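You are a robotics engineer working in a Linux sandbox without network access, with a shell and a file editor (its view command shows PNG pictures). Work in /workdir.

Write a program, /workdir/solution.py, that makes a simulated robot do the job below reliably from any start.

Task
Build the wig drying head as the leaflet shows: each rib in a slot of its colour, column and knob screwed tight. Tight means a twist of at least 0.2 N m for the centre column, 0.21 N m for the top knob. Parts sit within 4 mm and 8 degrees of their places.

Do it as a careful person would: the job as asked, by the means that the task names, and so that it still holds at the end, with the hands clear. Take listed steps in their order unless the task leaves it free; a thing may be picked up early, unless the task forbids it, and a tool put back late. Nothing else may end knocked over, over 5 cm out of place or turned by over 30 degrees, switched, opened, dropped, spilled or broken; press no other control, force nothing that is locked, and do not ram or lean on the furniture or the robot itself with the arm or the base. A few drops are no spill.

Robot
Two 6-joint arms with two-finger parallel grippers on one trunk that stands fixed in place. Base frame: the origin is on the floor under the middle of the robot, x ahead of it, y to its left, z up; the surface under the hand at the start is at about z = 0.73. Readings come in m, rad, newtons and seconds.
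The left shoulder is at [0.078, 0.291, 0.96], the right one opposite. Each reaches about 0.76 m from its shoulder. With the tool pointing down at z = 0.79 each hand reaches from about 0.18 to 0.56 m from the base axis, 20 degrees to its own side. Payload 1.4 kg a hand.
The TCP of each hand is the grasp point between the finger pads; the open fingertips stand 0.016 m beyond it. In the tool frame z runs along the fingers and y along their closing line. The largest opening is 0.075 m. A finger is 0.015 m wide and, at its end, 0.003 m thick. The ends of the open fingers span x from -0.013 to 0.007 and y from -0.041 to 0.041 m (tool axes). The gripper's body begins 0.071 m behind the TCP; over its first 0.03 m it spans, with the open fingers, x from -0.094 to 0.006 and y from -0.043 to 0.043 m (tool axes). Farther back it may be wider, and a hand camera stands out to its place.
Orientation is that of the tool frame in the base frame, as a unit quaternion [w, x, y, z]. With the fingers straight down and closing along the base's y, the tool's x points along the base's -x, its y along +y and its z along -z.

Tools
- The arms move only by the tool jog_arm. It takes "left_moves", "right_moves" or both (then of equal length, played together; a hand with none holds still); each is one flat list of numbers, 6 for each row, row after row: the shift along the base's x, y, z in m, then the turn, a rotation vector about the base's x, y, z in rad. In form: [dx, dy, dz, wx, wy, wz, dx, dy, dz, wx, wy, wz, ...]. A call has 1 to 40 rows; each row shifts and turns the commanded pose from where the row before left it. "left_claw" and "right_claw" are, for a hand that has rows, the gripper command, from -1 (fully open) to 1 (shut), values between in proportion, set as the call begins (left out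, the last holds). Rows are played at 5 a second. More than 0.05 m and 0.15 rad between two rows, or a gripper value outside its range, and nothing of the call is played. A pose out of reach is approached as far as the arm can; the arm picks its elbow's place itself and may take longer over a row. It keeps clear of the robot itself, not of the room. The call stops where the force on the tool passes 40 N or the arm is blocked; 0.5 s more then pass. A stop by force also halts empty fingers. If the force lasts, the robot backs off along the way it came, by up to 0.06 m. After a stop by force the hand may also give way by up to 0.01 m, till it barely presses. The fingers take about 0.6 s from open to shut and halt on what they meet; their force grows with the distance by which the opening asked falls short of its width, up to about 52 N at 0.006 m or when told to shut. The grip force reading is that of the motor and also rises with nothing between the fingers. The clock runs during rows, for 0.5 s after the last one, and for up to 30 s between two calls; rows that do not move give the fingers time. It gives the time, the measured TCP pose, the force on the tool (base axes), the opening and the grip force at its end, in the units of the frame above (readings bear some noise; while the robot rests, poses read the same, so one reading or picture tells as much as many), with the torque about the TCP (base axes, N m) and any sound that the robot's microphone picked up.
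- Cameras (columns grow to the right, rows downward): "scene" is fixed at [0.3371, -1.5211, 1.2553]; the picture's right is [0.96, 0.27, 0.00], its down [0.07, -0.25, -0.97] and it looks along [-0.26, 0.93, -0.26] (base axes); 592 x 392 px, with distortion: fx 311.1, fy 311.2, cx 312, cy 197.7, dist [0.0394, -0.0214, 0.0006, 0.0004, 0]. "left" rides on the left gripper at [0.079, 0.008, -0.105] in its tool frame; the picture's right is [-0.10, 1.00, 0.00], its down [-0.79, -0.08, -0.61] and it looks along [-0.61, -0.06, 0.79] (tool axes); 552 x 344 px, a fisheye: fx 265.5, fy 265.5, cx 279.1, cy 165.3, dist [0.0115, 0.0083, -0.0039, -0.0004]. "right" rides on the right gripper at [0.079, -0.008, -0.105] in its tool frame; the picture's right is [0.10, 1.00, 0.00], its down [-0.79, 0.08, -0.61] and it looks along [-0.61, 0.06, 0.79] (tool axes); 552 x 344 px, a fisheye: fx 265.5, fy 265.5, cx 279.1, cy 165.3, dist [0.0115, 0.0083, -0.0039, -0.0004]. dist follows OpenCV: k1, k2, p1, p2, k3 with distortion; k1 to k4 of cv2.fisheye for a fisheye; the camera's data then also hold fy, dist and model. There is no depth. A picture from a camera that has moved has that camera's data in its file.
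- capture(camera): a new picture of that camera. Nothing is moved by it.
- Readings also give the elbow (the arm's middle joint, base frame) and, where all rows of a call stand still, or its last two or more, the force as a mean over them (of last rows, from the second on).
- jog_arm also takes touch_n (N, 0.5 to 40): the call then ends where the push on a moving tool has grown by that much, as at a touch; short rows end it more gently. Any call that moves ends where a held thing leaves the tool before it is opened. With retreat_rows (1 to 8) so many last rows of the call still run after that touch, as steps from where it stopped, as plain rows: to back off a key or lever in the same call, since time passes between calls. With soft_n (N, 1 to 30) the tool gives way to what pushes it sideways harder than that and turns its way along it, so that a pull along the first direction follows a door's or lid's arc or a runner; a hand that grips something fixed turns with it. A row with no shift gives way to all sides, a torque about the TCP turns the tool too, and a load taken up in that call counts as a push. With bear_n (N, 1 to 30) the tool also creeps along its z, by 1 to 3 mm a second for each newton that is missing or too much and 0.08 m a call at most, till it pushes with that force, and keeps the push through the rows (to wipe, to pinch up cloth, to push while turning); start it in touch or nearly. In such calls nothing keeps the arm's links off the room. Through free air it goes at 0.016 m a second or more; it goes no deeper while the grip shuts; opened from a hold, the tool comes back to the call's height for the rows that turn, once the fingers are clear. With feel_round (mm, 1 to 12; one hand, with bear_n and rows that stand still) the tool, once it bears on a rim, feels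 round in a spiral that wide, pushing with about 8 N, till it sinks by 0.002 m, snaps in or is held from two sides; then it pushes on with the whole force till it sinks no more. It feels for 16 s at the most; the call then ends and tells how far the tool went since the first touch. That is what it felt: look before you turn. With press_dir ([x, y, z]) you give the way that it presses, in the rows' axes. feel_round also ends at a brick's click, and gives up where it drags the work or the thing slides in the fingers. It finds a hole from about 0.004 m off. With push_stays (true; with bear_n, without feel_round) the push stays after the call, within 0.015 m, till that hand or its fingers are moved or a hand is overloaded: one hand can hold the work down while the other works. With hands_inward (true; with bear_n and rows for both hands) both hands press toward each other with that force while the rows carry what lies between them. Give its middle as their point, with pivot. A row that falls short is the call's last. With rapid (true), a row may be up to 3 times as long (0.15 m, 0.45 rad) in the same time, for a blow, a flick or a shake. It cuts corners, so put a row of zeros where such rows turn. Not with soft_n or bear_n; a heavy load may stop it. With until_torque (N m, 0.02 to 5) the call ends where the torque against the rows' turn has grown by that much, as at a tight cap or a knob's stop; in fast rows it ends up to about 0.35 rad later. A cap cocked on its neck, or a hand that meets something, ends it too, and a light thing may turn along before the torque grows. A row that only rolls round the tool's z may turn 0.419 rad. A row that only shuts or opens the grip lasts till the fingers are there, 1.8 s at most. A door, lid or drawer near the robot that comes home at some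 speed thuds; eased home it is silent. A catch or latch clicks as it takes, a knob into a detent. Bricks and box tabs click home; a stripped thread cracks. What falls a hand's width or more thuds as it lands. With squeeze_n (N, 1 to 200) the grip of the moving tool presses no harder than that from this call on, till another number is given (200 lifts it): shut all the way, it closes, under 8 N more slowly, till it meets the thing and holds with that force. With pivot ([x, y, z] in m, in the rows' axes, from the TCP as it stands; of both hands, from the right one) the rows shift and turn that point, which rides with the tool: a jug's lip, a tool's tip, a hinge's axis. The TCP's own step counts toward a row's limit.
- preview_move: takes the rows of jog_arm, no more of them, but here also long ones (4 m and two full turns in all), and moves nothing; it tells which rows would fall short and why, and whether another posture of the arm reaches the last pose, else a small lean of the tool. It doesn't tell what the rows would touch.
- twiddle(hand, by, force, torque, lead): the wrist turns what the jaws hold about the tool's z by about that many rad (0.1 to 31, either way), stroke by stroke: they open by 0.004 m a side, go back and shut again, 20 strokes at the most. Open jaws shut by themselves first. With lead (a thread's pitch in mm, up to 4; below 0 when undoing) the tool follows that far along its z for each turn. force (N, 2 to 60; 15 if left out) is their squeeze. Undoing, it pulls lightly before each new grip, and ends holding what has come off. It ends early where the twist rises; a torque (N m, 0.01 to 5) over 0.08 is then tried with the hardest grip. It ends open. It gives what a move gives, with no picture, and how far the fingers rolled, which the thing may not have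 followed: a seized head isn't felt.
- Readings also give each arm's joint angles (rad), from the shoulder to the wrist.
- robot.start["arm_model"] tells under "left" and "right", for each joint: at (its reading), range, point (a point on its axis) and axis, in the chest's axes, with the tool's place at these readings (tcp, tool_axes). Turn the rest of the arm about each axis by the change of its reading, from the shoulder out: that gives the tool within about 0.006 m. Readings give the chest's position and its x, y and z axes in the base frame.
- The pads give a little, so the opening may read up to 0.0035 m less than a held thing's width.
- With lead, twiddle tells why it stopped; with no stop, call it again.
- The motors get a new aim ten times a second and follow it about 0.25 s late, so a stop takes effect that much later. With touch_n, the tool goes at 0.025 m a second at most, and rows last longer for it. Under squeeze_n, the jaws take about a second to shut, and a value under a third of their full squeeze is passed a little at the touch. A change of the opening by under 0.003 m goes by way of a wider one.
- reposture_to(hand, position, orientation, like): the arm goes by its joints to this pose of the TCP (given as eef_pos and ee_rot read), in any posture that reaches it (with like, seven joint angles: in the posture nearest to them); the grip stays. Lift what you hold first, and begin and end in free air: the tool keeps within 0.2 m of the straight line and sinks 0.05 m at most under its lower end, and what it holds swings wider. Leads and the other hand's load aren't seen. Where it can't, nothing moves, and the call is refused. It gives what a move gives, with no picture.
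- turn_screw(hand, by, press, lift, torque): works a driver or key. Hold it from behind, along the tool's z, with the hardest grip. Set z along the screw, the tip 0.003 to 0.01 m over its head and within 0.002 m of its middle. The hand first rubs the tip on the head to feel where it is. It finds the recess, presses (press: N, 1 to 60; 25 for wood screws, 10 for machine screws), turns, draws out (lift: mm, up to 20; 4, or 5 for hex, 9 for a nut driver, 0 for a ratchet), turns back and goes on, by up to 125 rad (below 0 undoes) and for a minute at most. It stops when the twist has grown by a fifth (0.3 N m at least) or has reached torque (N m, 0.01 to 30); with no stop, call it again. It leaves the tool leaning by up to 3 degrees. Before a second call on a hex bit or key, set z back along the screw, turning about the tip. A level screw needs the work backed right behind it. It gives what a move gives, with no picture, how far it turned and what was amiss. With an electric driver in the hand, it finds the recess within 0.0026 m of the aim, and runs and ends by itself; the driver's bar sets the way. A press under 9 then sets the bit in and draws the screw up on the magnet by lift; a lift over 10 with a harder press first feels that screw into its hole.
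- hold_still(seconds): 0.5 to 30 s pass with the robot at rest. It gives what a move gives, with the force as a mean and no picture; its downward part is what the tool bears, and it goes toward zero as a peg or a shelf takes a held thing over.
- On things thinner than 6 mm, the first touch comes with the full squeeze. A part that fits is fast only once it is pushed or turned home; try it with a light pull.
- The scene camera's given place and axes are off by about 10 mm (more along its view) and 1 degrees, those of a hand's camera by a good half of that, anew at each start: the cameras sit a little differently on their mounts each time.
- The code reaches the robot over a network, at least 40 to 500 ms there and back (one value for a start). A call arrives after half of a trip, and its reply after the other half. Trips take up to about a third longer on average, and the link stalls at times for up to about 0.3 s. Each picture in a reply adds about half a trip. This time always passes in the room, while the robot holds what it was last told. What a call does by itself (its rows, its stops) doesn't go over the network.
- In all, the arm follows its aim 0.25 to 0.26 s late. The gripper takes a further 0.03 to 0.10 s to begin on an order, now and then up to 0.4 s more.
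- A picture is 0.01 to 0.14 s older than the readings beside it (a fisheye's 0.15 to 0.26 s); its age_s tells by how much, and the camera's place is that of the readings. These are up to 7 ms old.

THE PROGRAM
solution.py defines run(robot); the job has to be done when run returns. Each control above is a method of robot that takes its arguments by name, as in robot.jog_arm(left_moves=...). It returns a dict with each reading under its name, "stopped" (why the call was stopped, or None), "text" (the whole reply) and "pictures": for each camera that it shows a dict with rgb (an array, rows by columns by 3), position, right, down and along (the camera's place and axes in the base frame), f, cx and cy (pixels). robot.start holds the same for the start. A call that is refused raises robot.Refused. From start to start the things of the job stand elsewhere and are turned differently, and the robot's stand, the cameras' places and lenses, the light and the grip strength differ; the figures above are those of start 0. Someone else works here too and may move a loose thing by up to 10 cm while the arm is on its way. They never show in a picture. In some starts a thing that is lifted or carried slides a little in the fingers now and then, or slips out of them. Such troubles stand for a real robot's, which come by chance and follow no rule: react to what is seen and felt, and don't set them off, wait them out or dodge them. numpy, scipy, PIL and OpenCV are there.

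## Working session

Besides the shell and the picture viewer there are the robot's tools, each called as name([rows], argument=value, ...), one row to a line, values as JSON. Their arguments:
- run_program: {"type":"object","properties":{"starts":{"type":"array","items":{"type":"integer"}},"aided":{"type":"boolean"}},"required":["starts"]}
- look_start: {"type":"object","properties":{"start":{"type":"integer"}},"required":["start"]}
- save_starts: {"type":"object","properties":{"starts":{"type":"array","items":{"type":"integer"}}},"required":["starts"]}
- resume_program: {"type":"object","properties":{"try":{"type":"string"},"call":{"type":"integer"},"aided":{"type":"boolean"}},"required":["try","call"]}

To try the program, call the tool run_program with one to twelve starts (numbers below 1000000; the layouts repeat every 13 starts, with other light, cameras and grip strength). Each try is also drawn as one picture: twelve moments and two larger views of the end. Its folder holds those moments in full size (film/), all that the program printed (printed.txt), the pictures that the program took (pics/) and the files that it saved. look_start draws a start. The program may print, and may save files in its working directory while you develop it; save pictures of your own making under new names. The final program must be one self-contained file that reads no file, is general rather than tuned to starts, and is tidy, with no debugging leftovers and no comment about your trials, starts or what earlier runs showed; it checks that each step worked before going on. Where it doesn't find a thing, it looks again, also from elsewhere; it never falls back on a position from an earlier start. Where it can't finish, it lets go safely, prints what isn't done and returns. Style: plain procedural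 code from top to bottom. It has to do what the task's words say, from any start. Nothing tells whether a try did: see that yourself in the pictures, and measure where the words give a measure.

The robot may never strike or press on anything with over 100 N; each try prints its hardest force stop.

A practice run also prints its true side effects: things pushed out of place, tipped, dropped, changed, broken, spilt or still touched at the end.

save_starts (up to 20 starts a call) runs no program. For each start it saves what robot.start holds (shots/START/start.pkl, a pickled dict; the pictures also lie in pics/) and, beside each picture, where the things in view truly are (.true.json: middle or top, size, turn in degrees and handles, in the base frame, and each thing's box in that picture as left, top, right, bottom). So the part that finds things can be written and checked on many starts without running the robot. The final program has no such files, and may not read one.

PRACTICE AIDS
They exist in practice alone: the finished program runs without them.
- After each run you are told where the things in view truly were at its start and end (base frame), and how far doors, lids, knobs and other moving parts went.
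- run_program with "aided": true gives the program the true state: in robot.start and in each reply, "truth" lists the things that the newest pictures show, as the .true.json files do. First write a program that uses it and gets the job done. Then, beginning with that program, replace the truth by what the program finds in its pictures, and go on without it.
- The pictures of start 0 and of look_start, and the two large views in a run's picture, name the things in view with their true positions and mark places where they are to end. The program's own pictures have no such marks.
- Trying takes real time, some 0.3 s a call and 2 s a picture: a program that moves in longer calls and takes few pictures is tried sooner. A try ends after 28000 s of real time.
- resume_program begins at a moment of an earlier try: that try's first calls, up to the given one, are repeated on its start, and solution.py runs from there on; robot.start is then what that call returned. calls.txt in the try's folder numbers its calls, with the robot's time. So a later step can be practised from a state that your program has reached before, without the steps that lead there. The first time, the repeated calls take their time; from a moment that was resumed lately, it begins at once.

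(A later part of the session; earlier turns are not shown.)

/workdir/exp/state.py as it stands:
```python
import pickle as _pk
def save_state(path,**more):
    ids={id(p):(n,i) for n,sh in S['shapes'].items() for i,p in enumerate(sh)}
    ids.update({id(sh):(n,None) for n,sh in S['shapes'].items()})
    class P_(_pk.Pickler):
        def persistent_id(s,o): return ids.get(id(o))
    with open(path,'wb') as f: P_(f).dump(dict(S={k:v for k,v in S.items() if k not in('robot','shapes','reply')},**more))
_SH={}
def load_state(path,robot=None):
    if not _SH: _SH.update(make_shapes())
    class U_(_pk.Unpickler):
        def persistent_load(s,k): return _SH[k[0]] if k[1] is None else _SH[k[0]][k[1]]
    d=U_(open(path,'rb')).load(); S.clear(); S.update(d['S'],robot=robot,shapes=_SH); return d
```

```bash
cd /workdir; sed -n 340,390p src/a_base.py; sed -n 1,25p src/d_motion.py; cat src/g_run.py; cat src/e_search.py
```

```text
    twist = twist_of(node["parent"]) if node["parent"] else np.zeros((6, len(S["x"])))
    own = twist[:, node["at"]]
    if "bias" in node:
        own[:] = arm_state(node)[1]
    else:
        T = pose(node)
        own[:3, :3] = own[3:, 3:] = T[:3, :3]
        own[:3, 3:] = cross(T[:3, 3], T[:3, :3].T).T
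    return twist


def rides_on(node, carrier):
    return node is carrier or (node["parent"] is not None and rides_on(node["parent"], carrier))


def told_pose(reply, hand):
    w, x, y, z = reply[hand + "_ee_rot"]
    return frame(reply[hand + "_eef_pos"], Rotation.from_quat([x, y, z, w]).as_matrix())


def wake(robot):
    start = robot.start
    S.clear()
    S.update(robot=robot, reply=start, shapes=make_shapes(), P=np.zeros((0, 0)), nodes=[], things=[],
             arm={}, tool={}, camera={}, lens={}, table_colour={}, missing=[], held=dict.fromkeys(HANDS),
             dice=np.random.default_rng(0))
    S["table"] = new_node(None, level(z=TABLE), [0, 0, 1], 0)
    chest = frame(start["chest position"], nearest_rotation(np.array(start["chest axes"]).T))
    for hand in HANDS:
        model = start["arm_model"][hand]
        axes, points, limits = (np.array(model[key])[JOINTS] for key in ("axis", "point", "range"))
        screws = np.zeros((6, 4, 4))
        screws[:, :3, :3] = cross(np.eye(3), unit(axes)[:, None])
        screws[:, :3, 3] = cross(points, unit(axes))
        q = np.array(start[hand + "_joint angles"])[JOINTS]
        arm = S["arm"][hand] = new_node(
            None, None, hand=hand, chest=chest, axes=unit(axes), points=points, screws=screws,
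            squares=screws @ screws, zero=np.array(model["at"])[JOINTS], low=limits[:, 0], high=limits[:, 1],
            flange=frame(model["tcp"], nearest_rotation(np.array(model["tool_axes"]).T)),
            base=put(chest, points[0]), bias=np.zeros(6), q=q, aim=q, goal=q, lead=np.zeros(6), trim=np.zeros(6),
            opening=round(start[hand + "_opening"], 4))
        J = jacobian(*chain(hand, q[None]))[0, :3]
        S["P"][arm["at"], arm["at"]] = inv(np.eye(6) / .035 ** 2 + J.T @ J / .008 ** 2)
        tool = S["tool"][hand] = new_node(arm, np.eye(4), 3, [1, 1, 1.5], name="fingers")
        picture = start["pictures"][hand]
        eye = frame(picture["position"], nearest_rotation(np.array([picture[k] for k in ("right", "down", "along")]).T))
        S["camera"][hand] = new_node(tool, inv(told_pose(start, hand)) @ eye, 5, .5)
        S["lens"][hand] = dict(hand=hand, f=np.array([picture["f"], picture["fy"]]), k=picture["dist"],
                               centre=np.array([picture["cx"], picture["cy"]]),
                               size=np.array(picture["rgb"].shape[1::-1]))



# ---------------------------------------------------------------- keeping clear

class Trouble(Exception):
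    """A step did not work out."""


def skin(corners, spacing):
    """Points all over the surface of a convex hull."""
    points = []
    for a, b, c in corners[ConvexHull(corners).simplices]:
        n = int(max(norm(a - b), norm(b - c), norm(a - c)) / spacing) + 1
        points += [(i * a + j * b + (n - i - j) * c) / n for i in range(n + 1) for j in range(n + 1 - i)]
    points = np.vstack([corners, points])
    return points[np.unique(np.round(points / spacing), axis=0, return_index=True)[1]]


@lru_cache(None)
def gripper_skin(opening_mm, fine):
    spacings = np.array([20] + [4, 10, 16] * 2) * MM * (1 if fine else 2)
    return np.vstack([skin(piece["corners"], spacing)
                      for piece, spacing in zip(gripper_shape(opening_mm * MM)[1], spacings)])




# ---------------------------------------------------------------- the job

STEPS = ["dish", "foot", "sleeve", "hub", "column", "screw column"] + ["rib"] * 8 + ["crown", "knob", "screw knob"]


def next_rib():
    """The rib that is in a hand, or else the one that stands farthest from the shoulders."""
    ribs = [t for t in S["things"] if t["name"] in BULGE and not t["seated"]]
    if not ribs:
        raise Trouble("a rib is not to be found")
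    return max(ribs, key=lambda t: bool(keeper_of(t)) + min(norm((pose(t)[:3, 3] - arm["base"])[:2])
                                                            for arm in S["arm"].values()))


def do(step):
    find_all()
    if not the("foot")["read"] and not any(hub["seated"] for hub in named("hub")):
        inspect_post()
    if step == "foot":
        bring_foot()
    elif step.startswith("screw"):
        screw_home(the(step.split()[1]))
    else:
        install(next_rib() if step == "rib" else the(step))


def take_stock():
    """After a trouble: notes what has left the fingers, and clears the view if something is to be looked for."""
    for hand, thing in S["held"].items():
        if thing is not None and keeper_of(thing) != hand:
            let_go(hand, .016)
        elif thing is not None and holds(hand):
            doubt(thing, 3, 5, add=True)
        elif thing is not None:
            S["held"][hand] = None
            write_off(thing)
    for hand, thing in S["held"].items():
        if thing is not None and S["missing"]:
            rest(hand)


def persist(step):
    for _ in range(7):
        try:
            return do(step)
        except Trouble as trouble:
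            print(trouble)
        with suppress(Trouble):
            take_stock()
    raise Trouble(f"giving up at the step '{step}'")


def run(robot):
    wake(robot)
    survey()
    for step in STEPS:
        persist(step)
    for hand in HANDS:
        rest(hand)


# ---------------------------------------------------------------- looking around

@contextmanager
def imagining(readings):
    """Lets the models of the arms stand at other readings for a while."""
    real, P = {hand: S["arm"][hand]["q"] for hand in readings}, S["P"].copy()
    for hand, q in readings.items():
        S["arm"][hand]["q"] = q
    yield
    for hand, q in real.items():
        S["arm"][hand]["q"] = q
    S["P"] = P


def look_at(hand, points, nearest=.27, farthest=.38, lowest=.93, avoid=()):
    """Looks from a place that shows as many of the points as can be, away from the places in avoid."""
    def worth(q):
        with imagining({hand: q}):
            view = blind_view(hand)
            share = shows(view, points, obstacles_to_sight()).mean()
        fresh = min([norm(view["eye"][:3, 3] - eye) for eye in avoid] + [.15]) / .15
        return share + fresh - .1 * np.abs(q - S["arm"][hand]["q"]).max()

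    Q = viewpoints(hand, points.mean(0), nearest, farthest, lowest=lowest)
    travel_to_any(hand, sorted(Q, key=worth, reverse=True), OPEN if S["held"][hand] is None else None)
    return look(hand)


def find_all(tries=12):
    """Looks, from ever new places, until every loose thing has been seen from two of them."""
    tried = []
    for attempt in range(tries):
        unsure = [t for t in S["things"] if t["parent"] is S["table"]
                  and (len(t["proof"]) < 2 or (t["name"] == "holder" and not t["read"]))]
        if unsure and (attempt % 3 < 2 or not S["missing"]):
            thing = unsure[attempt // 3 % len(unsure)]
            points = put(pose(thing), thing["shape"][0]["edges"][::6, :3] * 1.1) + UP * .002
        elif S["missing"]:
            thing = S["missing"][attempt % len(S["missing"])]
            centre, radius = thing["area"] = ANYWHERE if attempt > 4 else thing["area"]
            centre = np.clip(centre + S["dice"].uniform(-1, 1, 2) * max(radius - .15, 0), [.2, -.4], [.75, .5])
            points = np.c_[centre + S["dice"].uniform(-.11, .11, (80, 2)), np.full(80, TABLE + .02)]
        else:
            return
        hand = "left" if points[:, 1].mean() + S["dice"].uniform(-.1, .1) > 0 else "right"
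        if S["held"][hand] is not None:
            hand = OTHER[hand]
        try:
            view = look_at(hand, points, .27, .42, avoid=tried + thing["proof"][:1])
            tried.append(view["eye"][:3, 3])
        except Trouble as trouble:
            print(trouble)


def survey():
    """Scans the table from above with both hands, then makes sure of what has been seen."""
    S["missing"] = [new_thing(name, S["table"], np.eye(4)) for name in LOOSE]
    for hand in HANDS:
        side = 1 if hand == "left" else -1
        if pose(S["tool"][hand])[1, 3] * side < .1:
            rest(hand)
    for hand, *place in (("left", (.26, .19, 1.02), -15, 0), ("left", (.27, .44, 1.02), -55, -5),
                         ("right", (.37, -.15, 1.02), 20, 10), ("right", (.46, -.3, 1), 5, 15)):
        travel(hand, reachable(hand, pointing(*place))[0], OPEN)
        look(hand)
    find_all(20)


def the(name):
    if not named(name):
        raise Trouble(f"the {name} is not to be found")
    return named(name)[0]


def write_off(thing):
    """Notes that a part has fallen somewhere near where it was last."""
    T = pose(thing)
    attach(thing, S["table"], level(T[0, 3], T[1, 3], 0, yaw_of(T)), 0, 0)
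    lose(thing)
    thing.update(area=(T[:2, 3], .25), failed=[])


def inspect_post():
    foot, views = the("foot"), []
    points = put(pose(foot), [(x, y, z) for x in (-.012, .012) for y in (-.012, .012) for z in (.04, .07, .1)])
    for hand in HANDS:
        hand = hand if S["held"][hand] is None else OTHER[hand]
        views.append(look_at(hand, points, .19, .25, TABLE + .1, [view["eye"][:3, 3] for view in views]))
        views[-1]["solids"] = obstacles_to_sight(without(S["things"], foot))
        if (backing(views[-1]["edges"], foot) or 0) < .4:
            lose(foot)
            raise Trouble("the foot is not where it was")
    read_post(views)
```

```bash
cd /workdir; sed -n 1,310p src/f_handle.py
```

```text
# ---------------------------------------------------------------- choosing how to hold a part

PINCH = level(z=-.009)  # from the point that the fingertips close on to the tool
ROUND = {"dish": (8, 33), "sleeve": (22, 32), "hub": (16, 35.6), "column": (78, 24.7), "crown": (1.5, 67.6),
         "knob": (3.5, 30)}  # the height down to which the fingertips reach on a part and its width there, in mm
SPINS = range(0, 360, 15)
HAND_OVER = 1.2  # the cost of changing hands, on the scale of the costs of cramped poses
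# For each part: what it goes onto, the height of its seat there, the heights above the seat at which it first
# touches, at which it is free and at which it comes to rest by itself, and the height of its own mouth, in mm.
Mount = namedtuple("Mount", "base seat touch free rest mouth")
MOUNTS = {"dish": Mount("foot", 15.9, 82.4, 96, 0, 0), "sleeve": Mount("foot", 33.9, 64.4, 78, 0, 0),
          "hub": Mount("foot", 74, 24.3, 38, 0, 0), "column": Mount("foot", 99.9, 12.1, 12.1, 5.2, 0),
          "crown": Mount("column", 97, 18, 25, 0, 7), "knob": Mount("column", 109.8, 12.2, 12.2, 5.2, 0),
          **dict.fromkeys(BULGE, Mount("hub", 0, 12, 12, 0, 0))}


def round_grip(floor, spin, pitch):
    height = floor - put(pointing([0, 0, 0], 0, pitch), [(-4.5, 0, 7.5), (9.5, 0, 7.5)])[:, 2].min()
    return pointing([0, 0, height * MM], spin, pitch)


def width_of(name):
    return (ROUND[name][1] if name in ROUND else 5) * MM


def grips(name):
    """Ways to hold a part: tool poses in its own axes, the width between the fingers, and a cost for each."""
    if name in ROUND:
        floor, ways = ROUND[name][0], []
        for pitch in (-45, -37, -30, -20, -10, 0, 10, 20, 30, 35, 40, 44, 48, 60, 75, 90):
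            ways += [(round_grip(floor, spin, pitch), abs(pitch) / 150) for spin in SPINS]
    else:
        profile, ways = rib_profile(name), []
        for outer, inner in RIB_SPANS:
            x, z = (profile[outer] + profile[inner]) / 2 * MM
            ways += [(pointing([x, 0, z], heading, pitch) @ level(z=.004), z * 4 + abs(pitch) / 300)
                     for heading in (0, 180) for pitch in range(-20, 101, 10)]
    return np.array([way[0] for way in ways]) @ PINCH, width_of(name), np.array([way[1] for way in ways])


def opening_for(width):
    return min(OPEN, width + .016)


def drawn_back(T, length=.045):
    return T @ level(z=-length)


def standing_cost(hand, poses, opening, aim, least=.0012):
    """A cost for each stack of poses that the hand is to pass through, the first being at the thing aimed for."""
    Q, room = joints_for(hand, poses)
    Q, room = Q.reshape(len(poses), -1, 6), room.reshape(len(poses), -1).min(1)
    cost = np.where(room > .04, .06 / np.maximum(room, .04), np.inf)
    for k in range(Q.shape[1]):
        good = np.flatnonzero(cost < np.inf)
        if len(good):
            gaps = clearance(hand, Q[good, k], opening, np.zeros((0, 3)), skip=aim, fine=k == 0)
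            cost[good] += np.where((gaps > [.0005, least, 0]).all(1), (.003 / (gaps[:, 1:] + .002)).sum(1), np.inf)
    return cost


def pick_cost(hand, thing, G, width):
    T = pose(thing) @ G
    return standing_cost(hand, np.stack([T, drawn_back(T), shifted(T, UP * .022)], 1), opening_for(width), [])


def place_cost(hand, thing, seats, G, width):
    """The cost of mounting a part, for each grip and each of its seats."""
    how = MOUNTS[thing["name"]]
    T = (pose(the(how.base)) @ np.array(seats)[None] @ G[:, None]).reshape(-1, 4, 4)
    poses = np.stack([T, drawn_back(T, .035), shifted(T, UP * (how.free + 15) * MM)], 1)
    least = .004 if thing["name"] in BULGE and len(G) > 1 else .0012
    return standing_cost(hand, poses, min(OPEN, width + .008), [thing], least).reshape(len(G), -1)


def apart(held, G, width):
    """How near the two grippers come if one holds a part by the grip held and the other takes it by each of G."""
    points = gripper_skin(round(opening_for(width) / MM), False)
    points = np.vstack([points, [(.1, 0, -.11), (.08, 0, -.085), (0, 0, -.2)]])
    tree = cKDTree(np.vstack([put(held, points), put(drawn_back(held), points)]))
    return np.minimum(*(tree.query(put(T, points), distance_upper_bound=.05)[0].min(1) for T in (G, drawn_back(G))))


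def meeting(giver, thing, held, grip):
    """A pose of the giving hand at which a part can change hands with room in all joints; None if there is none."""
    taker, dice, width = OTHER[giver], S["dice"], width_of(thing["name"])
    side = 1 if giver == "left" else -1
    low, high = np.array([.33, -.15, .98, -130, 0, -110]), np.array([.52, .15, 1.14, 30, 120, 110])

    def rated(spots):
        T = np.array([pointing(s[:3], s[3] * side, s[4]) @ level(yaw=s[5]) for s in spots])
        U = T @ inv(held) @ grip
        room = np.minimum(joints_for(giver, T)[1], joints_for(taker, U)[1]).clip(max=.5)
        return room - np.maximum(outward(T), outward(U)).clip(min=1) + 1, T, U

    spots = dice.uniform(low, high, (700, 6))
    for spread in (.12, .06):
        best = spots[np.argsort(-rated(spots)[0])[:12]]
        spots = np.clip(np.vstack([best, np.repeat(best, 15, 0) + dice.normal(0, spread, (180, 6)) * (high - low)]), low, high)
    room, T, U = rated(spots)
    for k in np.argsort(-room)[:20]:
        (QT, giving), (QU, taking) = (joints_for(hand, [V, drawn_back(V)]) for hand, V in ((giver, T[k]), (taker, U[k])))
        if min(*giving, *taking) > .12:
            gaps = [clearance(giver, QT, load=put(inv(held), thing["shape"][0]["corners"])), clearance(taker, QU, opening_for(width))]
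            if (np.vstack(gaps) > [.04, .03, .015]).all():
                if clearance(taker, QU, opening_for(width), skip=[thing], rival=QT[0])[:, 2].min() > .002:
                    return T[k]
    return None


def alike(G, grip):
    return norm(gap(G, grip) * [1, 1, 1, .03, .03, .03], axis=-1) < .014


def variety(G, cost, count=14):
    """The cheapest grips, leaving out those that are much like a cheaper one."""
    chosen = []
    for k in np.argsort(cost)[:np.sum(cost < np.inf)]:
        if not any(alike(G[other], G[k]) for other in chosen):
            chosen.append(k)
    return chosen[:count]


def keeper_of(thing):
    return next((hand for hand in HANDS if thing["parent"] is S["tool"][hand]), None)


def shunned(thing, hand, G):
    """A cost for grips that are much like those with which the hand has failed on this part."""
    return sum(.6 * alike(G, grip) for failed, grip in thing["failed"] if failed == hand)


def choose(thing, seats):
    """Plans the hands and grips that take a part to a seat: one (hand, grip) or, with a hand-over, two."""
    name, keeper = thing["name"], keeper_of(thing)
    G, width, liking = grips(name)
    if keeper:
        now = [level(yaw=spin) @ inv(thing["place"]) for spin in (SPINS if name in ROUND else [0])]
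        picks = {hand: np.full(len(G) + len(now), np.inf) for hand in HANDS}
        picks[keeper][len(G)] = 0
        G, liking = np.concatenate([G, now]), np.r_[liking, np.zeros(len(now))]
    else:
        picks = {hand: pick_cost(hand, thing, G, width) + liking / 2 + shunned(thing, hand, G) for hand in HANDS}
    places = {hand: place_cost(hand, thing, seats, G, width) + liking[:, None] for hand in HANDS}
    if name in ROUND and name != "hub":  # a round part may end turned any way
        places = {hand: np.repeat(cost.reshape(-1, len(SPINS)).min(1), len(SPINS))[:, None]
                  for hand, cost in places.items()}
    ease = 0
    if name in BULGE:  # seats that the other ribs can't be taken to in one hand are filled first
        others = [t for t in named(name) if t is not thing and not t["seated"]]
        direct = [(pick_cost(hand, t, G, width)[:, None] + places[hand]).min(0) for t in others for hand in HANDS]
        ease = HAND_OVER + 2 - np.min(direct + [np.full(len(seats), HAND_OVER + 2)], 0)
    places = {hand: cost + ease + np.reshape(shunned(thing, hand, G), (-1, 1)) for hand, cost in places.items()}
    plans = []
    for hand in HANDS:
        total = picks[hand][:, None] + places[hand]
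        grip, seat = np.unravel_index(np.argmin(total), total.shape)
        plans.append((total.min(), seat, [(hand, grip)]))
        then = places[OTHER[hand]]
        takes = np.flatnonzero(then.min(1) < np.inf)
        if picks[hand].min() + then.min() + HAND_OVER < plans[-1][0]:
            for first in variety(G, picks[hand]):
                rooms = apart(G[first], G[takes], width).clip(max=.05)
                plans += [(picks[hand][first] + then[k].min() + HAND_OVER + .04 / room - .8, np.argmin(then[k]),
                           [(hand, first), (OTHER[hand], k)]) for k, room in zip(takes, rooms) if room > .027]
    for cost, seat, steps in sorted(plans)[:30]:
        steps = [(hand, G[k]) for hand, k in steps]
        if cost < np.inf and (len(steps) == 1 or meeting(steps[0][0], thing, steps[0][1], steps[1][1]) is not None):
            return steps, seats[seat]
    raise Trouble(f"no way to take the {name} to its place")


# ---------------------------------------------------------------- taking and letting go

def in_view(thing):
    return any(thing is t for t in S["things"]) and (thing["support"] or 0) > .4


def root_of(thing):
    return thing if thing["parent"] is S["table"] else root_of(thing["parent"])


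def close_in(hand, thing, grip, width):
    """Brings the open fingers round a part by sight and shuts them."""
    tool, offered = S["tool"][hand], keeper_of(thing)
    planned = pose(thing) @ grip
    travel(hand, reachable(hand, drawn_back(planned))[0], opening_for(width), shoo=not offered)
    for length in (.02, 0):
        look(hand)
        if offered:
            check_hold(offered)
        if not in_view(thing) or norm(gap(planned, pose(thing) @ grip)[:3]) > .015:
            back_off(hand, .045 - length)
            if not offered and not in_view(thing):
                lose(root_of(thing))
            raise Trouble(f"the {thing['name']} is not where it was")
        goal = drawn_back(pose(thing) @ grip, length)
        glide(hand, [goal], .35)
    for _ in range(2):
        if norm(gap(pose(tool), goal)[:3]) > .0018:
            nudge(hand, goal)
    set_fingers(hand, 0)
    if abs(S["arm"][hand]["opening"] + .001 - width) > .0035:
        set_fingers(hand, opening_for(width))
        back_off(hand, .045)
        raise Trouble(f"the fingers did not close on the {thing['name']}")
    place = inv(pose(tool)) @ pose(thing)
    place[1, 3] = inv(grip)[1, 3]
    attach(thing, tool, place, 1.2, 1.2, play=(5, 7))
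    S["held"][hand] = thing
    S["arm"][hand]["width"] = width


def relax(hand):
    """Takes the push off the hand, so that it stays where it is when it lets go."""
    arm = S["arm"][hand]
    rows = rows_between(hand, [arm["aim"], arm["q"] + arm["trim"]], 1)
    arm.update(aim=arm["q"] + arm["trim"], goal=arm["q"], lead=np.zeros(6))
    play(hand, rows)


def let_go(hand, extra=.012):
    S["held"][hand] = None
    set_fingers(hand, min(OPEN, S["arm"][hand]["opening"] + extra))
    back_off(hand)


def holds(hand):
    return abs(S["arm"][hand]["opening"] + .001 - S["arm"][hand]["width"]) < .0035


def check_hold(hand):
    if not holds(hand):
        raise Trouble(f"the {S['held'][hand]['name']} has slipped from the fingers")


def pick(hand, thing, grip):
    make_room(hand, reachable(hand, [pose(thing) @ grip, drawn_back(pose(thing) @ grip)]))
    close_in(hand, thing, grip, width_of(thing["name"]))
    relax(hand)
    glide(hand, [shifted(pose(S["tool"][hand]), UP * .024)], .25)
    check_hold(hand)


def hand_over(giver, thing, grip):
    taker = OTHER[giver]
    place = meeting(giver, thing, inv(thing["place"]), grip)
    if place is None:
        raise Trouble("no place to change hands")
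    readings = reachable(giver, place)
    make_room(giver, readings)
    travel(giver, readings[0])
    check_hold(giver)
    close_in(taker, thing, grip, width_of(thing["name"]))
    relax(taker)
    let_go(giver, .016)
    check_hold(taker)


# ---------------------------------------------------------------- mounting
# Ways into a seat, in its axes. A row holds the height above the first touch and the offset in x and y (mm), the tilt
# toward x and y and the yaw (degrees), and the push along x, along y and downward (N). The part comes down tilted
# and set off, so that its low side dips in; that side is drawn against its stop, and then the part is set upright.

ROUND_WAY = [(-1.5, 2.5, 0, 7.5, 0, 0, 0, 0, 0), (-1.5, 2.5, 0, 7.5, 0, 0, 0, 0, 2.5),
             (-3, -2.5, 0, 7.5, 0, 0, -1.7, 0, 2.7), (-6, -1, 0, 0, 0, 0, -.5, 0, 3)]
HUB_WAY = [(14, 2.5, 0, 7, 0, 0, 0, 0, 0), (14, 2.5, 0, 7, 0, 0, 0, 0, 1.5),  # over the stud, then over the post
           (11, -2, 0, 7, 0, 0, -1.6, 0, 1.5), (6, 0, 2.5, 2, 6, 0, 0, 0, 0), (-1, .5, 2.5, 2, 6, 0, 0, 0, 1.5),
           (-2, -1, -2, 2, 6, 2.5, -.6, -1.7, 2), (-4, 0, -1, 1, 3, -2.5, 0, -1, 2.5), (-7, 0, 0, 0, 0, 1, 0, 0, 2.5)]
RIB_WAY = [(0, -3, -3.5, 5, 6, 0, 0, 0, 0), (0, -3, -3.5, 5, 6, 0, 0, 0, 2.5), (-1, -3, 2, 5, 6, 0, 0, 1.7, 2.5),
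           (-3, 2, 1, 5, 3, 2, 1.2, 1, 2.7), (-5, 1, 0, 2, 1, -2, .6, .3, 3), (-7, 0, 0, 0, 0, 0, 0, 0, 3)]


def watch(observer, thing, base, readings):
    """Brings the free hand's camera to where it best tells how the held part stands to its base."""
    worker = OTHER[observer]
    nodes = [t for t in S["things"] if rides_on(t, the("foot"))] + [thing]

    def unsure(q):
        with imagining({worker: readings[0], observer: q}):
            S["P"] = expected.copy()
            P = foresee(observer, nodes)
            mouth = pose(thing)[:3, 3]
            twist = twist_of(thing) - twist_of(base)
            A = np.vstack([twist[:3] + cross(twist[3:].T, mouth).T, twist[3:] * .02])
            spread = np.diag(A @ P @ A.T) @ [1, 1, .3, 1, 1, thing["name"] not in ROUND or thing["name"] == "hub"]
        return np.sqrt(spread) + .03 * MM * np.abs(q - S["arm"][observer]["q"]).max()

    with imagining({worker: readings[0]}):
        for node in (thing, *S["tool"].values()):
            doubt(node, 2, .8, add=True)
        expected, focus = foresee(worker, nodes), pose(thing)[:3, 3] + UP * .015
    travel_to_any(observer, sorted(viewpoints(observer, focus, .19, .3, readings), key=unsure), OPEN, shoo=False)


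def over_seat(thing, seat, height, x=0, y=0, tilt_x=0, tilt_y=0, yaw=0):
    """The tool pose that holds a part so many mm above and beside its seat, tilted toward x and y by degrees."""
    how = MOUNTS[thing["name"]]
    T = turned(level(yaw=yaw), np.radians([-tilt_y, tilt_x, 0]), UP * how.mouth * MM)
    return pose(the(how.base)) @ seat @ shifted(T, np.array([x, y, height]) * MM) @ inv(thing["place"])


def standing(thing, seat):
    """Where a part's mouth is, in mm from its seat, and by how many degrees the part leans there."""
    how = MOUNTS[thing["name"]]
    T = inv(pose(the(how.base)) @ seat) @ pose(thing)
    return put(T, UP * how.mouth * MM) / MM - UP * how.mouth, np.degrees(np.arccos(min(1, T[2, 2])))
```

```bash
cd /workdir; sed -n 310,600p src/f_handle.py; cat exp/tail.py exp/cfg.py
```

```text
def sight(hand, thing):
    """Looks with both cameras at the held part and at the head."""
    check_hold(hand)
    foot = the("foot")
    views = [look(OTHER[hand]), look(hand)]
    if max(backing(view["edges"], foot) or 0 for view in views) < .4:
        lose(foot)
        raise Trouble("the foot is not where it was")
    if max(backing(view["edges"], thing) or 0 for view in views) < .4:
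        raise Trouble(f"the {thing['name']} is not seen in the fingers")


def ways_in(hand, thing, seat):
    """The mirrored or turned forms of a part's way into its seat that the hand has room for, the easiest first."""
    name = thing["name"]
    how, opening = MOUNTS[name], S["arm"][hand]["opening"]
    if name in BULGE:
        way, forms = RIB_WAY, [np.diag([1, y]) for y in (1, -1)]
    elif name == "hub":
        way, forms = HUB_WAY, [np.diag([x, y]) for x in (1, -1) for y in (1, -1)]
    else:
        way, forms = ROUND_WAY, [level(yaw=yaw)[:2, :2] for yaw in range(0, 360, 90)]
    way = np.vstack([np.r_[how.free - how.touch + 7, way[0][1:]], way]) + how.touch * np.eye(9)[0]
    ways = np.array([way @ block_diag(1, form, form, 1, form, 1) for form in forms])
    poses = np.array([[over_seat(thing, seat, *row[:6]) for row in way[::-1]] for way in ways])
    cost = standing_cost(hand, poses, opening, [thing], least=.0005)
    if name in BULGE:  # a rib's top leans away from its neighbours if it can
        edges = thing["shape"][0]["edges"]
        top = put(poses[:, -2] @ thing["place"], edges[edges[:, 2] > .05, :3])
        cost += .01 / (gaps_to_things(top, np.zeros(top.shape[1]), [t for t in S["things"] if t["seated"]]) + .002)
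    if cost.min() == np.inf:
        raise Trouble(f"no room to start the {name}")
    return ways[np.argsort(cost)][:np.sum(cost < np.inf)]


def follow(hand, thing, seat, way, speed):
    axes = (pose(the(MOUNTS[thing["name"]].base)) @ seat)[:3, :3]
    Q = reachable(hand, [over_seat(thing, seat, *row[:6]) for row in way])
    drive(hand, Q, speed, push=(way[:, 6:] * [1, 1, -1]) @ axes.T, halts=True)


def sits(thing, seat):
    off, lean = standing(thing, seat)
    return norm(off[:2]) < 3.5 and abs(off[2] - MOUNTS[thing["name"]].rest) < 3 and lean < 5


def push_home(hand, thing, seat):
    """Slides a part that has started down its seat, and rocks it if it sticks. Tells whether it has arrived."""
    how, stuck = MOUNTS[thing["name"]], 0
    height = standing(thing, seat)[0][2]
    while stuck < 3 and height < how.touch - 1 - stuck:
        goal = max(how.rest - 2, height - (10 if stuck or height > how.touch - 6 else 100))
        if stuck:
            way = [(goal, 0, 0, x * stuck, y * stuck, 2 * x * y * stuck, 0, 0, 4 + stuck)
                   for x, y in ((1, 1), (-1, 1), (-1, -1), (1, -1), (0, 0))]
            follow(hand, thing, seat, np.array(way), .15)
        else:
            glide(hand, [over_seat(thing, seat, goal)], .25, push=-3 * UP)
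        check_hold(hand)
        if standing(thing, seat)[0][2] < how.rest + 3:
            look(OTHER[hand])
            if sits(thing, seat):
                return True
        height, before = standing(thing, seat)[0][2], height
        stuck += height > before - 3
    return False


def lift_out(hand, thing, seat):
    relax(hand)
    rise = MOUNTS[thing["name"]].free + 6 - standing(thing, seat)[0][2]
    glide(hand, [shifted(pose(S["tool"][hand]), UP * np.clip(rise, 1, 110) * MM)], .3)


def thread_in(hand, thing, seat):
    """Brings the held part into its seat; after a miss it comes from another side, and then aims a little off."""
    ways = ways_in(hand, thing, seat)
    for attempt in range(6):
        way = ways[attempt % len(ways)].copy()
        way[:, [1, 2, 5]] += S["dice"].normal(0, [1, 1, 1.5]) * (attempt > 1)
        glide(hand, [over_seat(thing, seat, *way[0, :6])])
        sight(hand, thing)
        try:
            follow(hand, thing, seat, way, .12)
            if push_home(hand, thing, seat):
                return
        except Trouble as trouble:
            print(trouble)
            check_hold(hand)
        lift_out(hand, thing, seat)
    raise Trouble(f"the {thing['name']} does not go in")


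def check_seat(eye, thing, seat):
    """Makes sure by sight that a part which has been let go sits in its seat."""
    points = put(pose(thing), thing["shape"][0]["edges"][::4, :3]) + UP * MM
    places = [look(eye)["eye"][:3, 3]]
    while len(places) < 3 and not (in_view(thing) and sits(thing, seat)):
        doubt(thing, 1.5, 2, add=True)
        places.append(look_at(eye, points, .22, .32, TABLE + .12, places)["eye"][:3, 3])
    if not in_view(thing):
        write_off(thing)
    if not in_view(thing) or not sits(thing, seat):
        raise Trouble(f"the {thing['name']} does not sit in its place")
    attach(thing, thing["parent"], shifted(seat, UP * MOUNTS[thing["name"]].rest * MM), .4, 1, play=(.3, 1))
    thing["seated"] = True


def mount(hand, thing, seat):
    name = thing["name"]
    how = MOUNTS[name]
    seats = [seat @ level(yaw=spin) for spin in SPINS] if name in ROUND and name != "hub" else [seat]
    cost = place_cost(hand, thing, seats, inv(thing["place"])[None], width_of(name))[0]
    if cost.min() == np.inf:
        raise Trouble(f"the {name} cannot be mounted as it is held")
    seat = seats[np.argmin(cost)]
    readings = reachable(hand, [over_seat(thing, seat, h) for h in (how.touch + 6, how.free + 15, 0)]
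                         + [drawn_back(over_seat(thing, seat, 0), .035)])
    make_room(hand, readings)
    travel(hand, readings[1])
    check_hold(hand)
    watch(OTHER[hand], thing, the(how.base), readings)
    sight(hand, thing)
    thread_in(hand, thing, seat)
    relax(hand)
    attach(thing, the(how.base), shifted(seat, UP * how.rest * MM), 1, 1.5, play=(2, 3))
    let_go(hand)
    check_seat(OTHER[hand], thing, seat)


def free_seats(name):
    if name not in BULGE:
        return [level(z=MOUNTS[name].seat * MM, yaw=yaw) for yaw in ((0, 180) if name == "hub" else (0,))]
    seats = [level(yaw=45 * k) @ level(SLOT_RADIUS) for k, colour in enumerate(SLOT_COLOURS) if colour == name]
    return [T for T in seats if not any(t["seated"] and norm((t["place"] - T)[:2, 3]) < .015 for t in named(name))]


def install(thing):
    """Takes a part from where it is, be that in a hand, to its seat."""
    plan, seat = choose(thing, free_seats(thing["name"]))
    step = plan[0]
    try:
        if not keeper_of(thing):
            pick(step[0], thing, step[1])
        step = plan[-1]
        if len(plan) > 1:
            hand_over(plan[0][0], thing, step[1])
        mount(step[0], thing, seat)
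    except Trouble:
        thing["failed"].append(step)
        raise


# ---------------------------------------------------------------- screwing

THREAD_PITCH = 1.25  # mm
STROKE_STEP = 8  # degrees
TIGHT = .3  # N m beyond the idle reading: half as much again as is asked for


def turning_poses(thing, spins, pitch):
    T = pose(thing)
    floor = {"column": 70, "knob": 4}[thing["name"]]
    return np.array([level(*T[:3, 3]) @ round_grip(floor, spin, pitch) @ PINCH for spin in spins])


def longest_stroke(thing, opening):
    """The hand, headings and pitch that turn a part clockwise the farthest in one go."""
    spins, strokes = np.arange(360, -360, -STROKE_STEP), []
    for hand in HANDS:
        for pitch in (0, 7, 14, 21, 30):
            T = turning_poses(thing, spins, pitch)
            Q = joints_for(hand, T)[0]
            good = np.flatnonzero(standing_cost(hand, np.stack([T, shifted(T, UP * .005)], 1), opening, []) < np.inf)
            breaks = (np.diff(good) > 1) | (np.abs(np.diff(Q[good], axis=0)).max(1, initial=0) > .3)
            run = max(np.split(good, np.flatnonzero(breaks) + 1), key=len)[:28]
            strokes.append((len(run) - pitch / 3, hand, spins[run], pitch))
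    _, hand, spins, pitch = max(strokes, key=lambda stroke: stroke[0])
    if len(spins) < 8:
        raise Trouble(f"no room to turn the {thing['name']}")
    return hand, spins, pitch


def screw_home(thing):
    """Turns a part down its stud, stroke by stroke. The squeeze limits the twist: beyond it the fingers slip."""
    name = thing["name"]
    width = width_of(name)
    opening = width + .022
    hand, spins, pitch = longest_stroke(thing, opening)
    arm, seat = S["arm"][hand], free_seats(name)[0]

    def readings(spins):
        return reachable(hand, turning_poses(thing, spins, pitch))

    def stroke(back, forth, squeeze):
        """Goes back with open fingers and turns the part forth; gives the twist that is felt at the end."""
        drive(hand, readings(back), 2, opening, wait=2)
        arm["trim"] = np.clip(arm["trim"] + .5 * (arm["goal"] - arm["q"]), -.03, .03)
        drive(hand, readings(forth), len(forth) / 16 + .3, 0, wait=6, squeeze_n=squeeze)
        if abs(arm["opening"] - width) > .004:
            raise Trouble(f"the fingers have missed the {name}")
        return S["reply"][hand + "_torque"][2]

    make_room(hand, readings(spins))
    first = turning_poses(thing, spins[:1], pitch)[0]
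    travel(hand, reachable(hand, drawn_back(first, .035))[0], opening)
    look(hand)
    glide(hand, [first])
    look(hand)
    try:
        idle = .06
        for k in range(int(2.2 * MOUNTS[name].rest / THREAD_PITCH * 360 / np.ptp(spins))):
            if stroke(spins[::-1] if k else spins[:1], spins, .27 / width * 2) > idle + .12:
                break
            down = min(THREAD_PITCH * np.ptp(spins) / 360, standing(thing, seat)[0][2])
            thing["place"] = shifted(thing["place"], -UP * down * MM)
        middle = np.clip(np.argmin(np.abs(readings(spins)[:, 5])), 3, len(spins) - 4)
        short, back = spins[middle - 3:middle + 4], spins[:middle - 4 if middle > 3 else None:-1]
        for squeeze in np.array([.33, .39, .46, .54, .63]) / width * 2:
            twist = stroke(back, short, squeeze) - idle
            back = short[::-1]
            if twist > TIGHT:
                print(f"the {name} is tight: {twist:.2f} N m")
                return
        raise Trouble(f"the {name} does not get tight")
    finally:
        play(hand, np.zeros((2, 6)), opening, squeeze_n=200)
        back_off(hand)
        doubt(the("foot"), [1.5, 1.5, 0], [0, 0, 3], add=True)
        doubt(thing, [0, 0, 2], 0, add=True)
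        look(hand)


# ---------------------------------------------------------------- bringing the foot within reach of both hands

WORKPLACE = np.array([.315, .035])
FOOT_WEIGHT = 13  # newtons


def workplace(foot):
    """The spot near WORKPLACE that the foot and its dish are best carried to, past all else on the table."""
    others = [t for t in S["things"] if not rides_on(t, foot)]
    rim = skin(S["shapes"]["dish"][0]["corners"], .015) + UP * .012

    def cost(spot):
        centres = np.linspace(pose(foot)[:3, 3], np.r_[spot, TABLE], 12)[2:, None] + rim
        return norm(spot - WORKPLACE) + 5 * max(0, .012 - gaps_to_things(centres, np.zeros(len(rim)), others).min())

    return min((WORKPLACE + [x, y] for x in (0, .02, .04) for y in (0, .02, -.02, .04, -.04, -.06)), key=cost)


def bring_foot():
    """Carries the foot, just clear of the table, to where both hands reach over the finished head."""
    foot = the("foot")
    here, spot = pose(foot), workplace(foot)
    if norm(here[:2, 3] - spot) < .015:
        return
    bearing = np.degrees(np.arctan2(*(spot - S["arm"]["left"]["base"][:2])[::-1]))
    goal = level(*spot, TABLE, yaw_of(here) + (bearing - yaw_of(here)) % 45 - 22.5)
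    headings, pitches = (v.ravel() for v in np.meshgrid(range(0, 360, 90), range(0, 51, 5)))
    G = np.array([pointing([0, 0, .075], heading, pitch) @ PINCH for heading, pitch in zip(headings, pitches)])
    costs = {}
    for hand in HANDS:
        costs[hand] = standing_cost(hand, np.stack([here @ G, drawn_back(here @ G)], 1), .03, []) + pitches / 60
        costs[hand] += standing_cost(hand, np.stack([goal @ G, drawn_back(goal @ G)], 1), .03, [foot])
    hand = min(HANDS, key=lambda h: costs[h].min())
    if costs[hand].min() == np.inf:
        raise Trouble("no way to carry the foot")
    best = np.argmin(costs[hand])
    make_room(hand, reachable(hand, [here @ G[best], goal @ G[best]]))
    close_in(hand, foot, G[best], .009 if headings[best] % 180 else .014)
    try:
        relax(hand)
        there = goal @ inv(foot["place"])
        glide(hand, [shifted(pose(S["tool"][hand]), UP * .012)], .2, push=UP * FOOT_WEIGHT)
        glide(hand, [shifted(there, UP * .012)], .3, push=UP * FOOT_WEIGHT)
        glide(hand, [there], .2)
        relax(hand)
    finally:
        T = pose(foot)
        attach(foot, S["table"], level(T[0, 3], T[1, 3], 0, yaw_of(T)), [4, 4, 0], [0, 0, 2])
        let_go(hand, .016)
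    if (backing(look(hand)["edges"], foot) or 0) < .4:
        lose(foot)
    if norm(pose(the("foot"))[:2, 3] - spot) > .025:
        raise Trouble("the foot has not arrived")
import os, time, traceback
exec(open('/workdir/exp/state.py').read())
_src=open('/workdir/dev.py').read()
exec(_src[_src.index("NAMES="):_src.index("def truth_of")]+_src[_src.index("def draw("):_src.index("def tile(")])
np.set_printoptions(precision=1, suppress=True, linewidth=200)
D=dict(n=0,truth=[],clock=0,step=0,pic=None,t0=time.process_time(),w0=time.time())
_log=open('log.txt','w')
import builtins
def log(*a): builtins.print('%4d %4.0f'%(D['n'],D['clock']),*a,file=_log,flush=True)
_print=builtins.print
def say(*a): log(*a); _print(D['n'],*a)
class Wrap:
    def __init__(s,r): s.r=r; s.start=r.start; s.Refused=r.Refused
    def __getattr__(s,name):
        def f(**k):
            D['n']+=1; r=getattr(s.r,name)(**k); D['clock']=r.get('clock',D['clock'])
            if name=='capture': D['pic']=r['pictures'][k['camera']]; D['truth']=r.get('truth',[])
            elif name=='preview_move':
                if 'fall short' in r['text']: log('PREVIEW',r['text'][:600]); save_state('pv_%03d.pkl'%D['n'],k=k)
            else:
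                h=k.get('hand') or ('left' if 'left_moves' in k else 'right')
                log('   ',name,h[0],len(k.get(h+'_moves',[]))//6,np.array(r[h+'_eef_pos'])*1e3,'F',np.array(r[h+'_ft_force']),'op %.1f'%(r[h+'_opening']*1e3),'Tz %.2f g %.0f'%(r[h+'_torque'][2],r[h+'_finger_force']) if 'squeeze_n' in k else '',r['stopped'] or '',
                    ' | '.join(l for l in r['text'].split('\n') if l and not l.startswith(('left_','right_','clock','chest','truth')))[:400])
            return r
        return f
def true_of(t):
    c=[u for u in D['truth'] if NAMES.get(u['name'])==t['name']]
    if not c: return None
    P=t['shape'][0]['corners'] if t['name']!='foot' and t['name']!='column' else np.vstack([p['corners'] for p in t['shape']])
    m=put(pose(t),(P.min(0)+P.max(0))/2); u=min(c,key=lambda u:norm(m-u['centre']))
    return (m-u['centre'])*1e3,u
_look=look
def look(hand):
    path='look_%03d.pkl'%(D['n']+1); save_state(path,hand=hand)
    before={id(t):pose(t) for t in S['things']}
    v=_look(hand); _pk.dump((D['pic'],D['truth']),open(path.replace('look','pic'),'wb'))
    cv2.imwrite('o_%03d.jpg'%D['n'],draw(D['pic']['rgb'],v,v['edges'] if len(S['things'])==len(before) and all(id(t) in before for t in S['things']) else None,2,'%d %s'%(D['n'],hand)))
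    out=[]
    for e in v['edges']:
        t=e['node']; s='%s %d'%(t['name'][:4],e['support']*100)
        if t['name'] in BULGE and t['parent'].get('name')=='holder': s='%s%d'%(t['name'][:2],e['support']*10)
        elif 'shape' in t and true_of(t) and norm(true_of(t)[0])<300: s+=' e'+str(true_of(t)[0].round()).replace('.','')
        out.append(s)
    log('look',hand[0],'; '.join(out),*(['| missing']+[t['name'] for t in S['missing']] if S['missing'] else []))
    return v
def traced(name,ck=False):
    f=globals()[name]
    def g(*a,**k):
        log('>',name,*[x['name'] if isinstance(x,dict) else x for x in a if isinstance(x,(str,dict,int))])
        if ck: save_state('ck_%03d.pkl'%D['n'],fn=name,args=a,step=D['step'],n=D['n'])
        return f(*a,**k)
    globals()[name]=g
for _n in ('install','mount','screw_home','hand_over','bring_foot','inspect_post','take_stock'):
    if _n in globals(): traced(_n,True)
for _n in ('pick','thread_in','push_home','lift_out','watch','rest','look_at','lose','write_off','check_seat'):
    if _n in globals(): traced(_n)
_st=standing
def standing(*a):
    r=_st(*a); m='standing %s lean %.1f'%r
    if D.get('last')!=m: log(m)
    D['last']=m; return r
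_fo=follow
def follow(hand,thing,seat,way,speed):
    if CFG.get('SPLIT') and len(way)>3 and way[0,3]>2:
        k={5:4,7:4,9:4}[len(way)]
        for part in (way[:1],way[1:k-1],way[k-1:k],way[k:]):
            _fo(hand,thing,seat,part,speed); log('   want',part[-1,[1,2,0]],'is %s lean %.1f'%_st(thing,seat))
    else: _fo(hand,thing,seat,way,speed)
def print(*a):
    say(*a)
    if a and isinstance(a[0],Trouble): log(''.join(traceback.format_tb(a[0].__traceback__)[-3:]))
_tk=take_stock
def take_stock():
    _tk()
    for t in list(S['missing']):
        if t['name'] in BULGE and CFG.get('SKIP_RIBS'):
            S['missing']=without(S['missing'],t); c=t['area'][0]; D['skip']=1
            for h in HANDS:
                with suppress(Trouble): look_at(h,np.c_[c+S['dice'].uniform(-.11,.11,(80,2)),np.full(80,TABLE+.02)])
            say('DROPPED',t['name'],[u for u in D['truth'] if NAMES.get(u['name'])==t['name'] and u['tilt']>8])
CFG={}; exec(open('/workdir/exp/cfg.py').read(),globals(),CFG)
def run(robot):
    R=Wrap(robot); first=0
    if CFG.get('SPLIT')==.5: CFG['SPLIT']=int(robot.start['left_eef_pos'][0]*1e4)%2
    try:
        if CFG.get('LOAD'):
            d=load_state(CFG['LOAD'],R); D['n']=d['n']; first=D['step']=d['step']
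            if 'resume' in CFG: CFG['resume'](d)
        else:
            wake(R); survey()
        for k in range(first,CFG.get('UNTIL',len(STEPS))):
            D['step']=k
            if STEPS[k]=='rib' and not [t for t in S['things']+S['missing'] if t['name'] in BULGE and not t['seated']]: continue
            persist(STEPS[k])
            log('done',k,STEPS[k],'clock %.0f cpu %.0f real %.0f'%(D['clock'],time.process_time()-D['t0'],time.time()-D['w0']))
            if time.time()-D['w0']>CFG.get('REAL',1e9): raise RuntimeError('dev time is up')
        for h in HANDS: rest(h)
        say('ALL DONE clock %.0f'%D['clock'])
    except Exception:
        log(traceback.format_exc()); say(traceback.format_exc()[-200:])
    save_state('end.pkl',n=D['n'],step=D['step'],fn='end')
SPLIT=.5
SKIP_RIBS=1
REAL=3000
```

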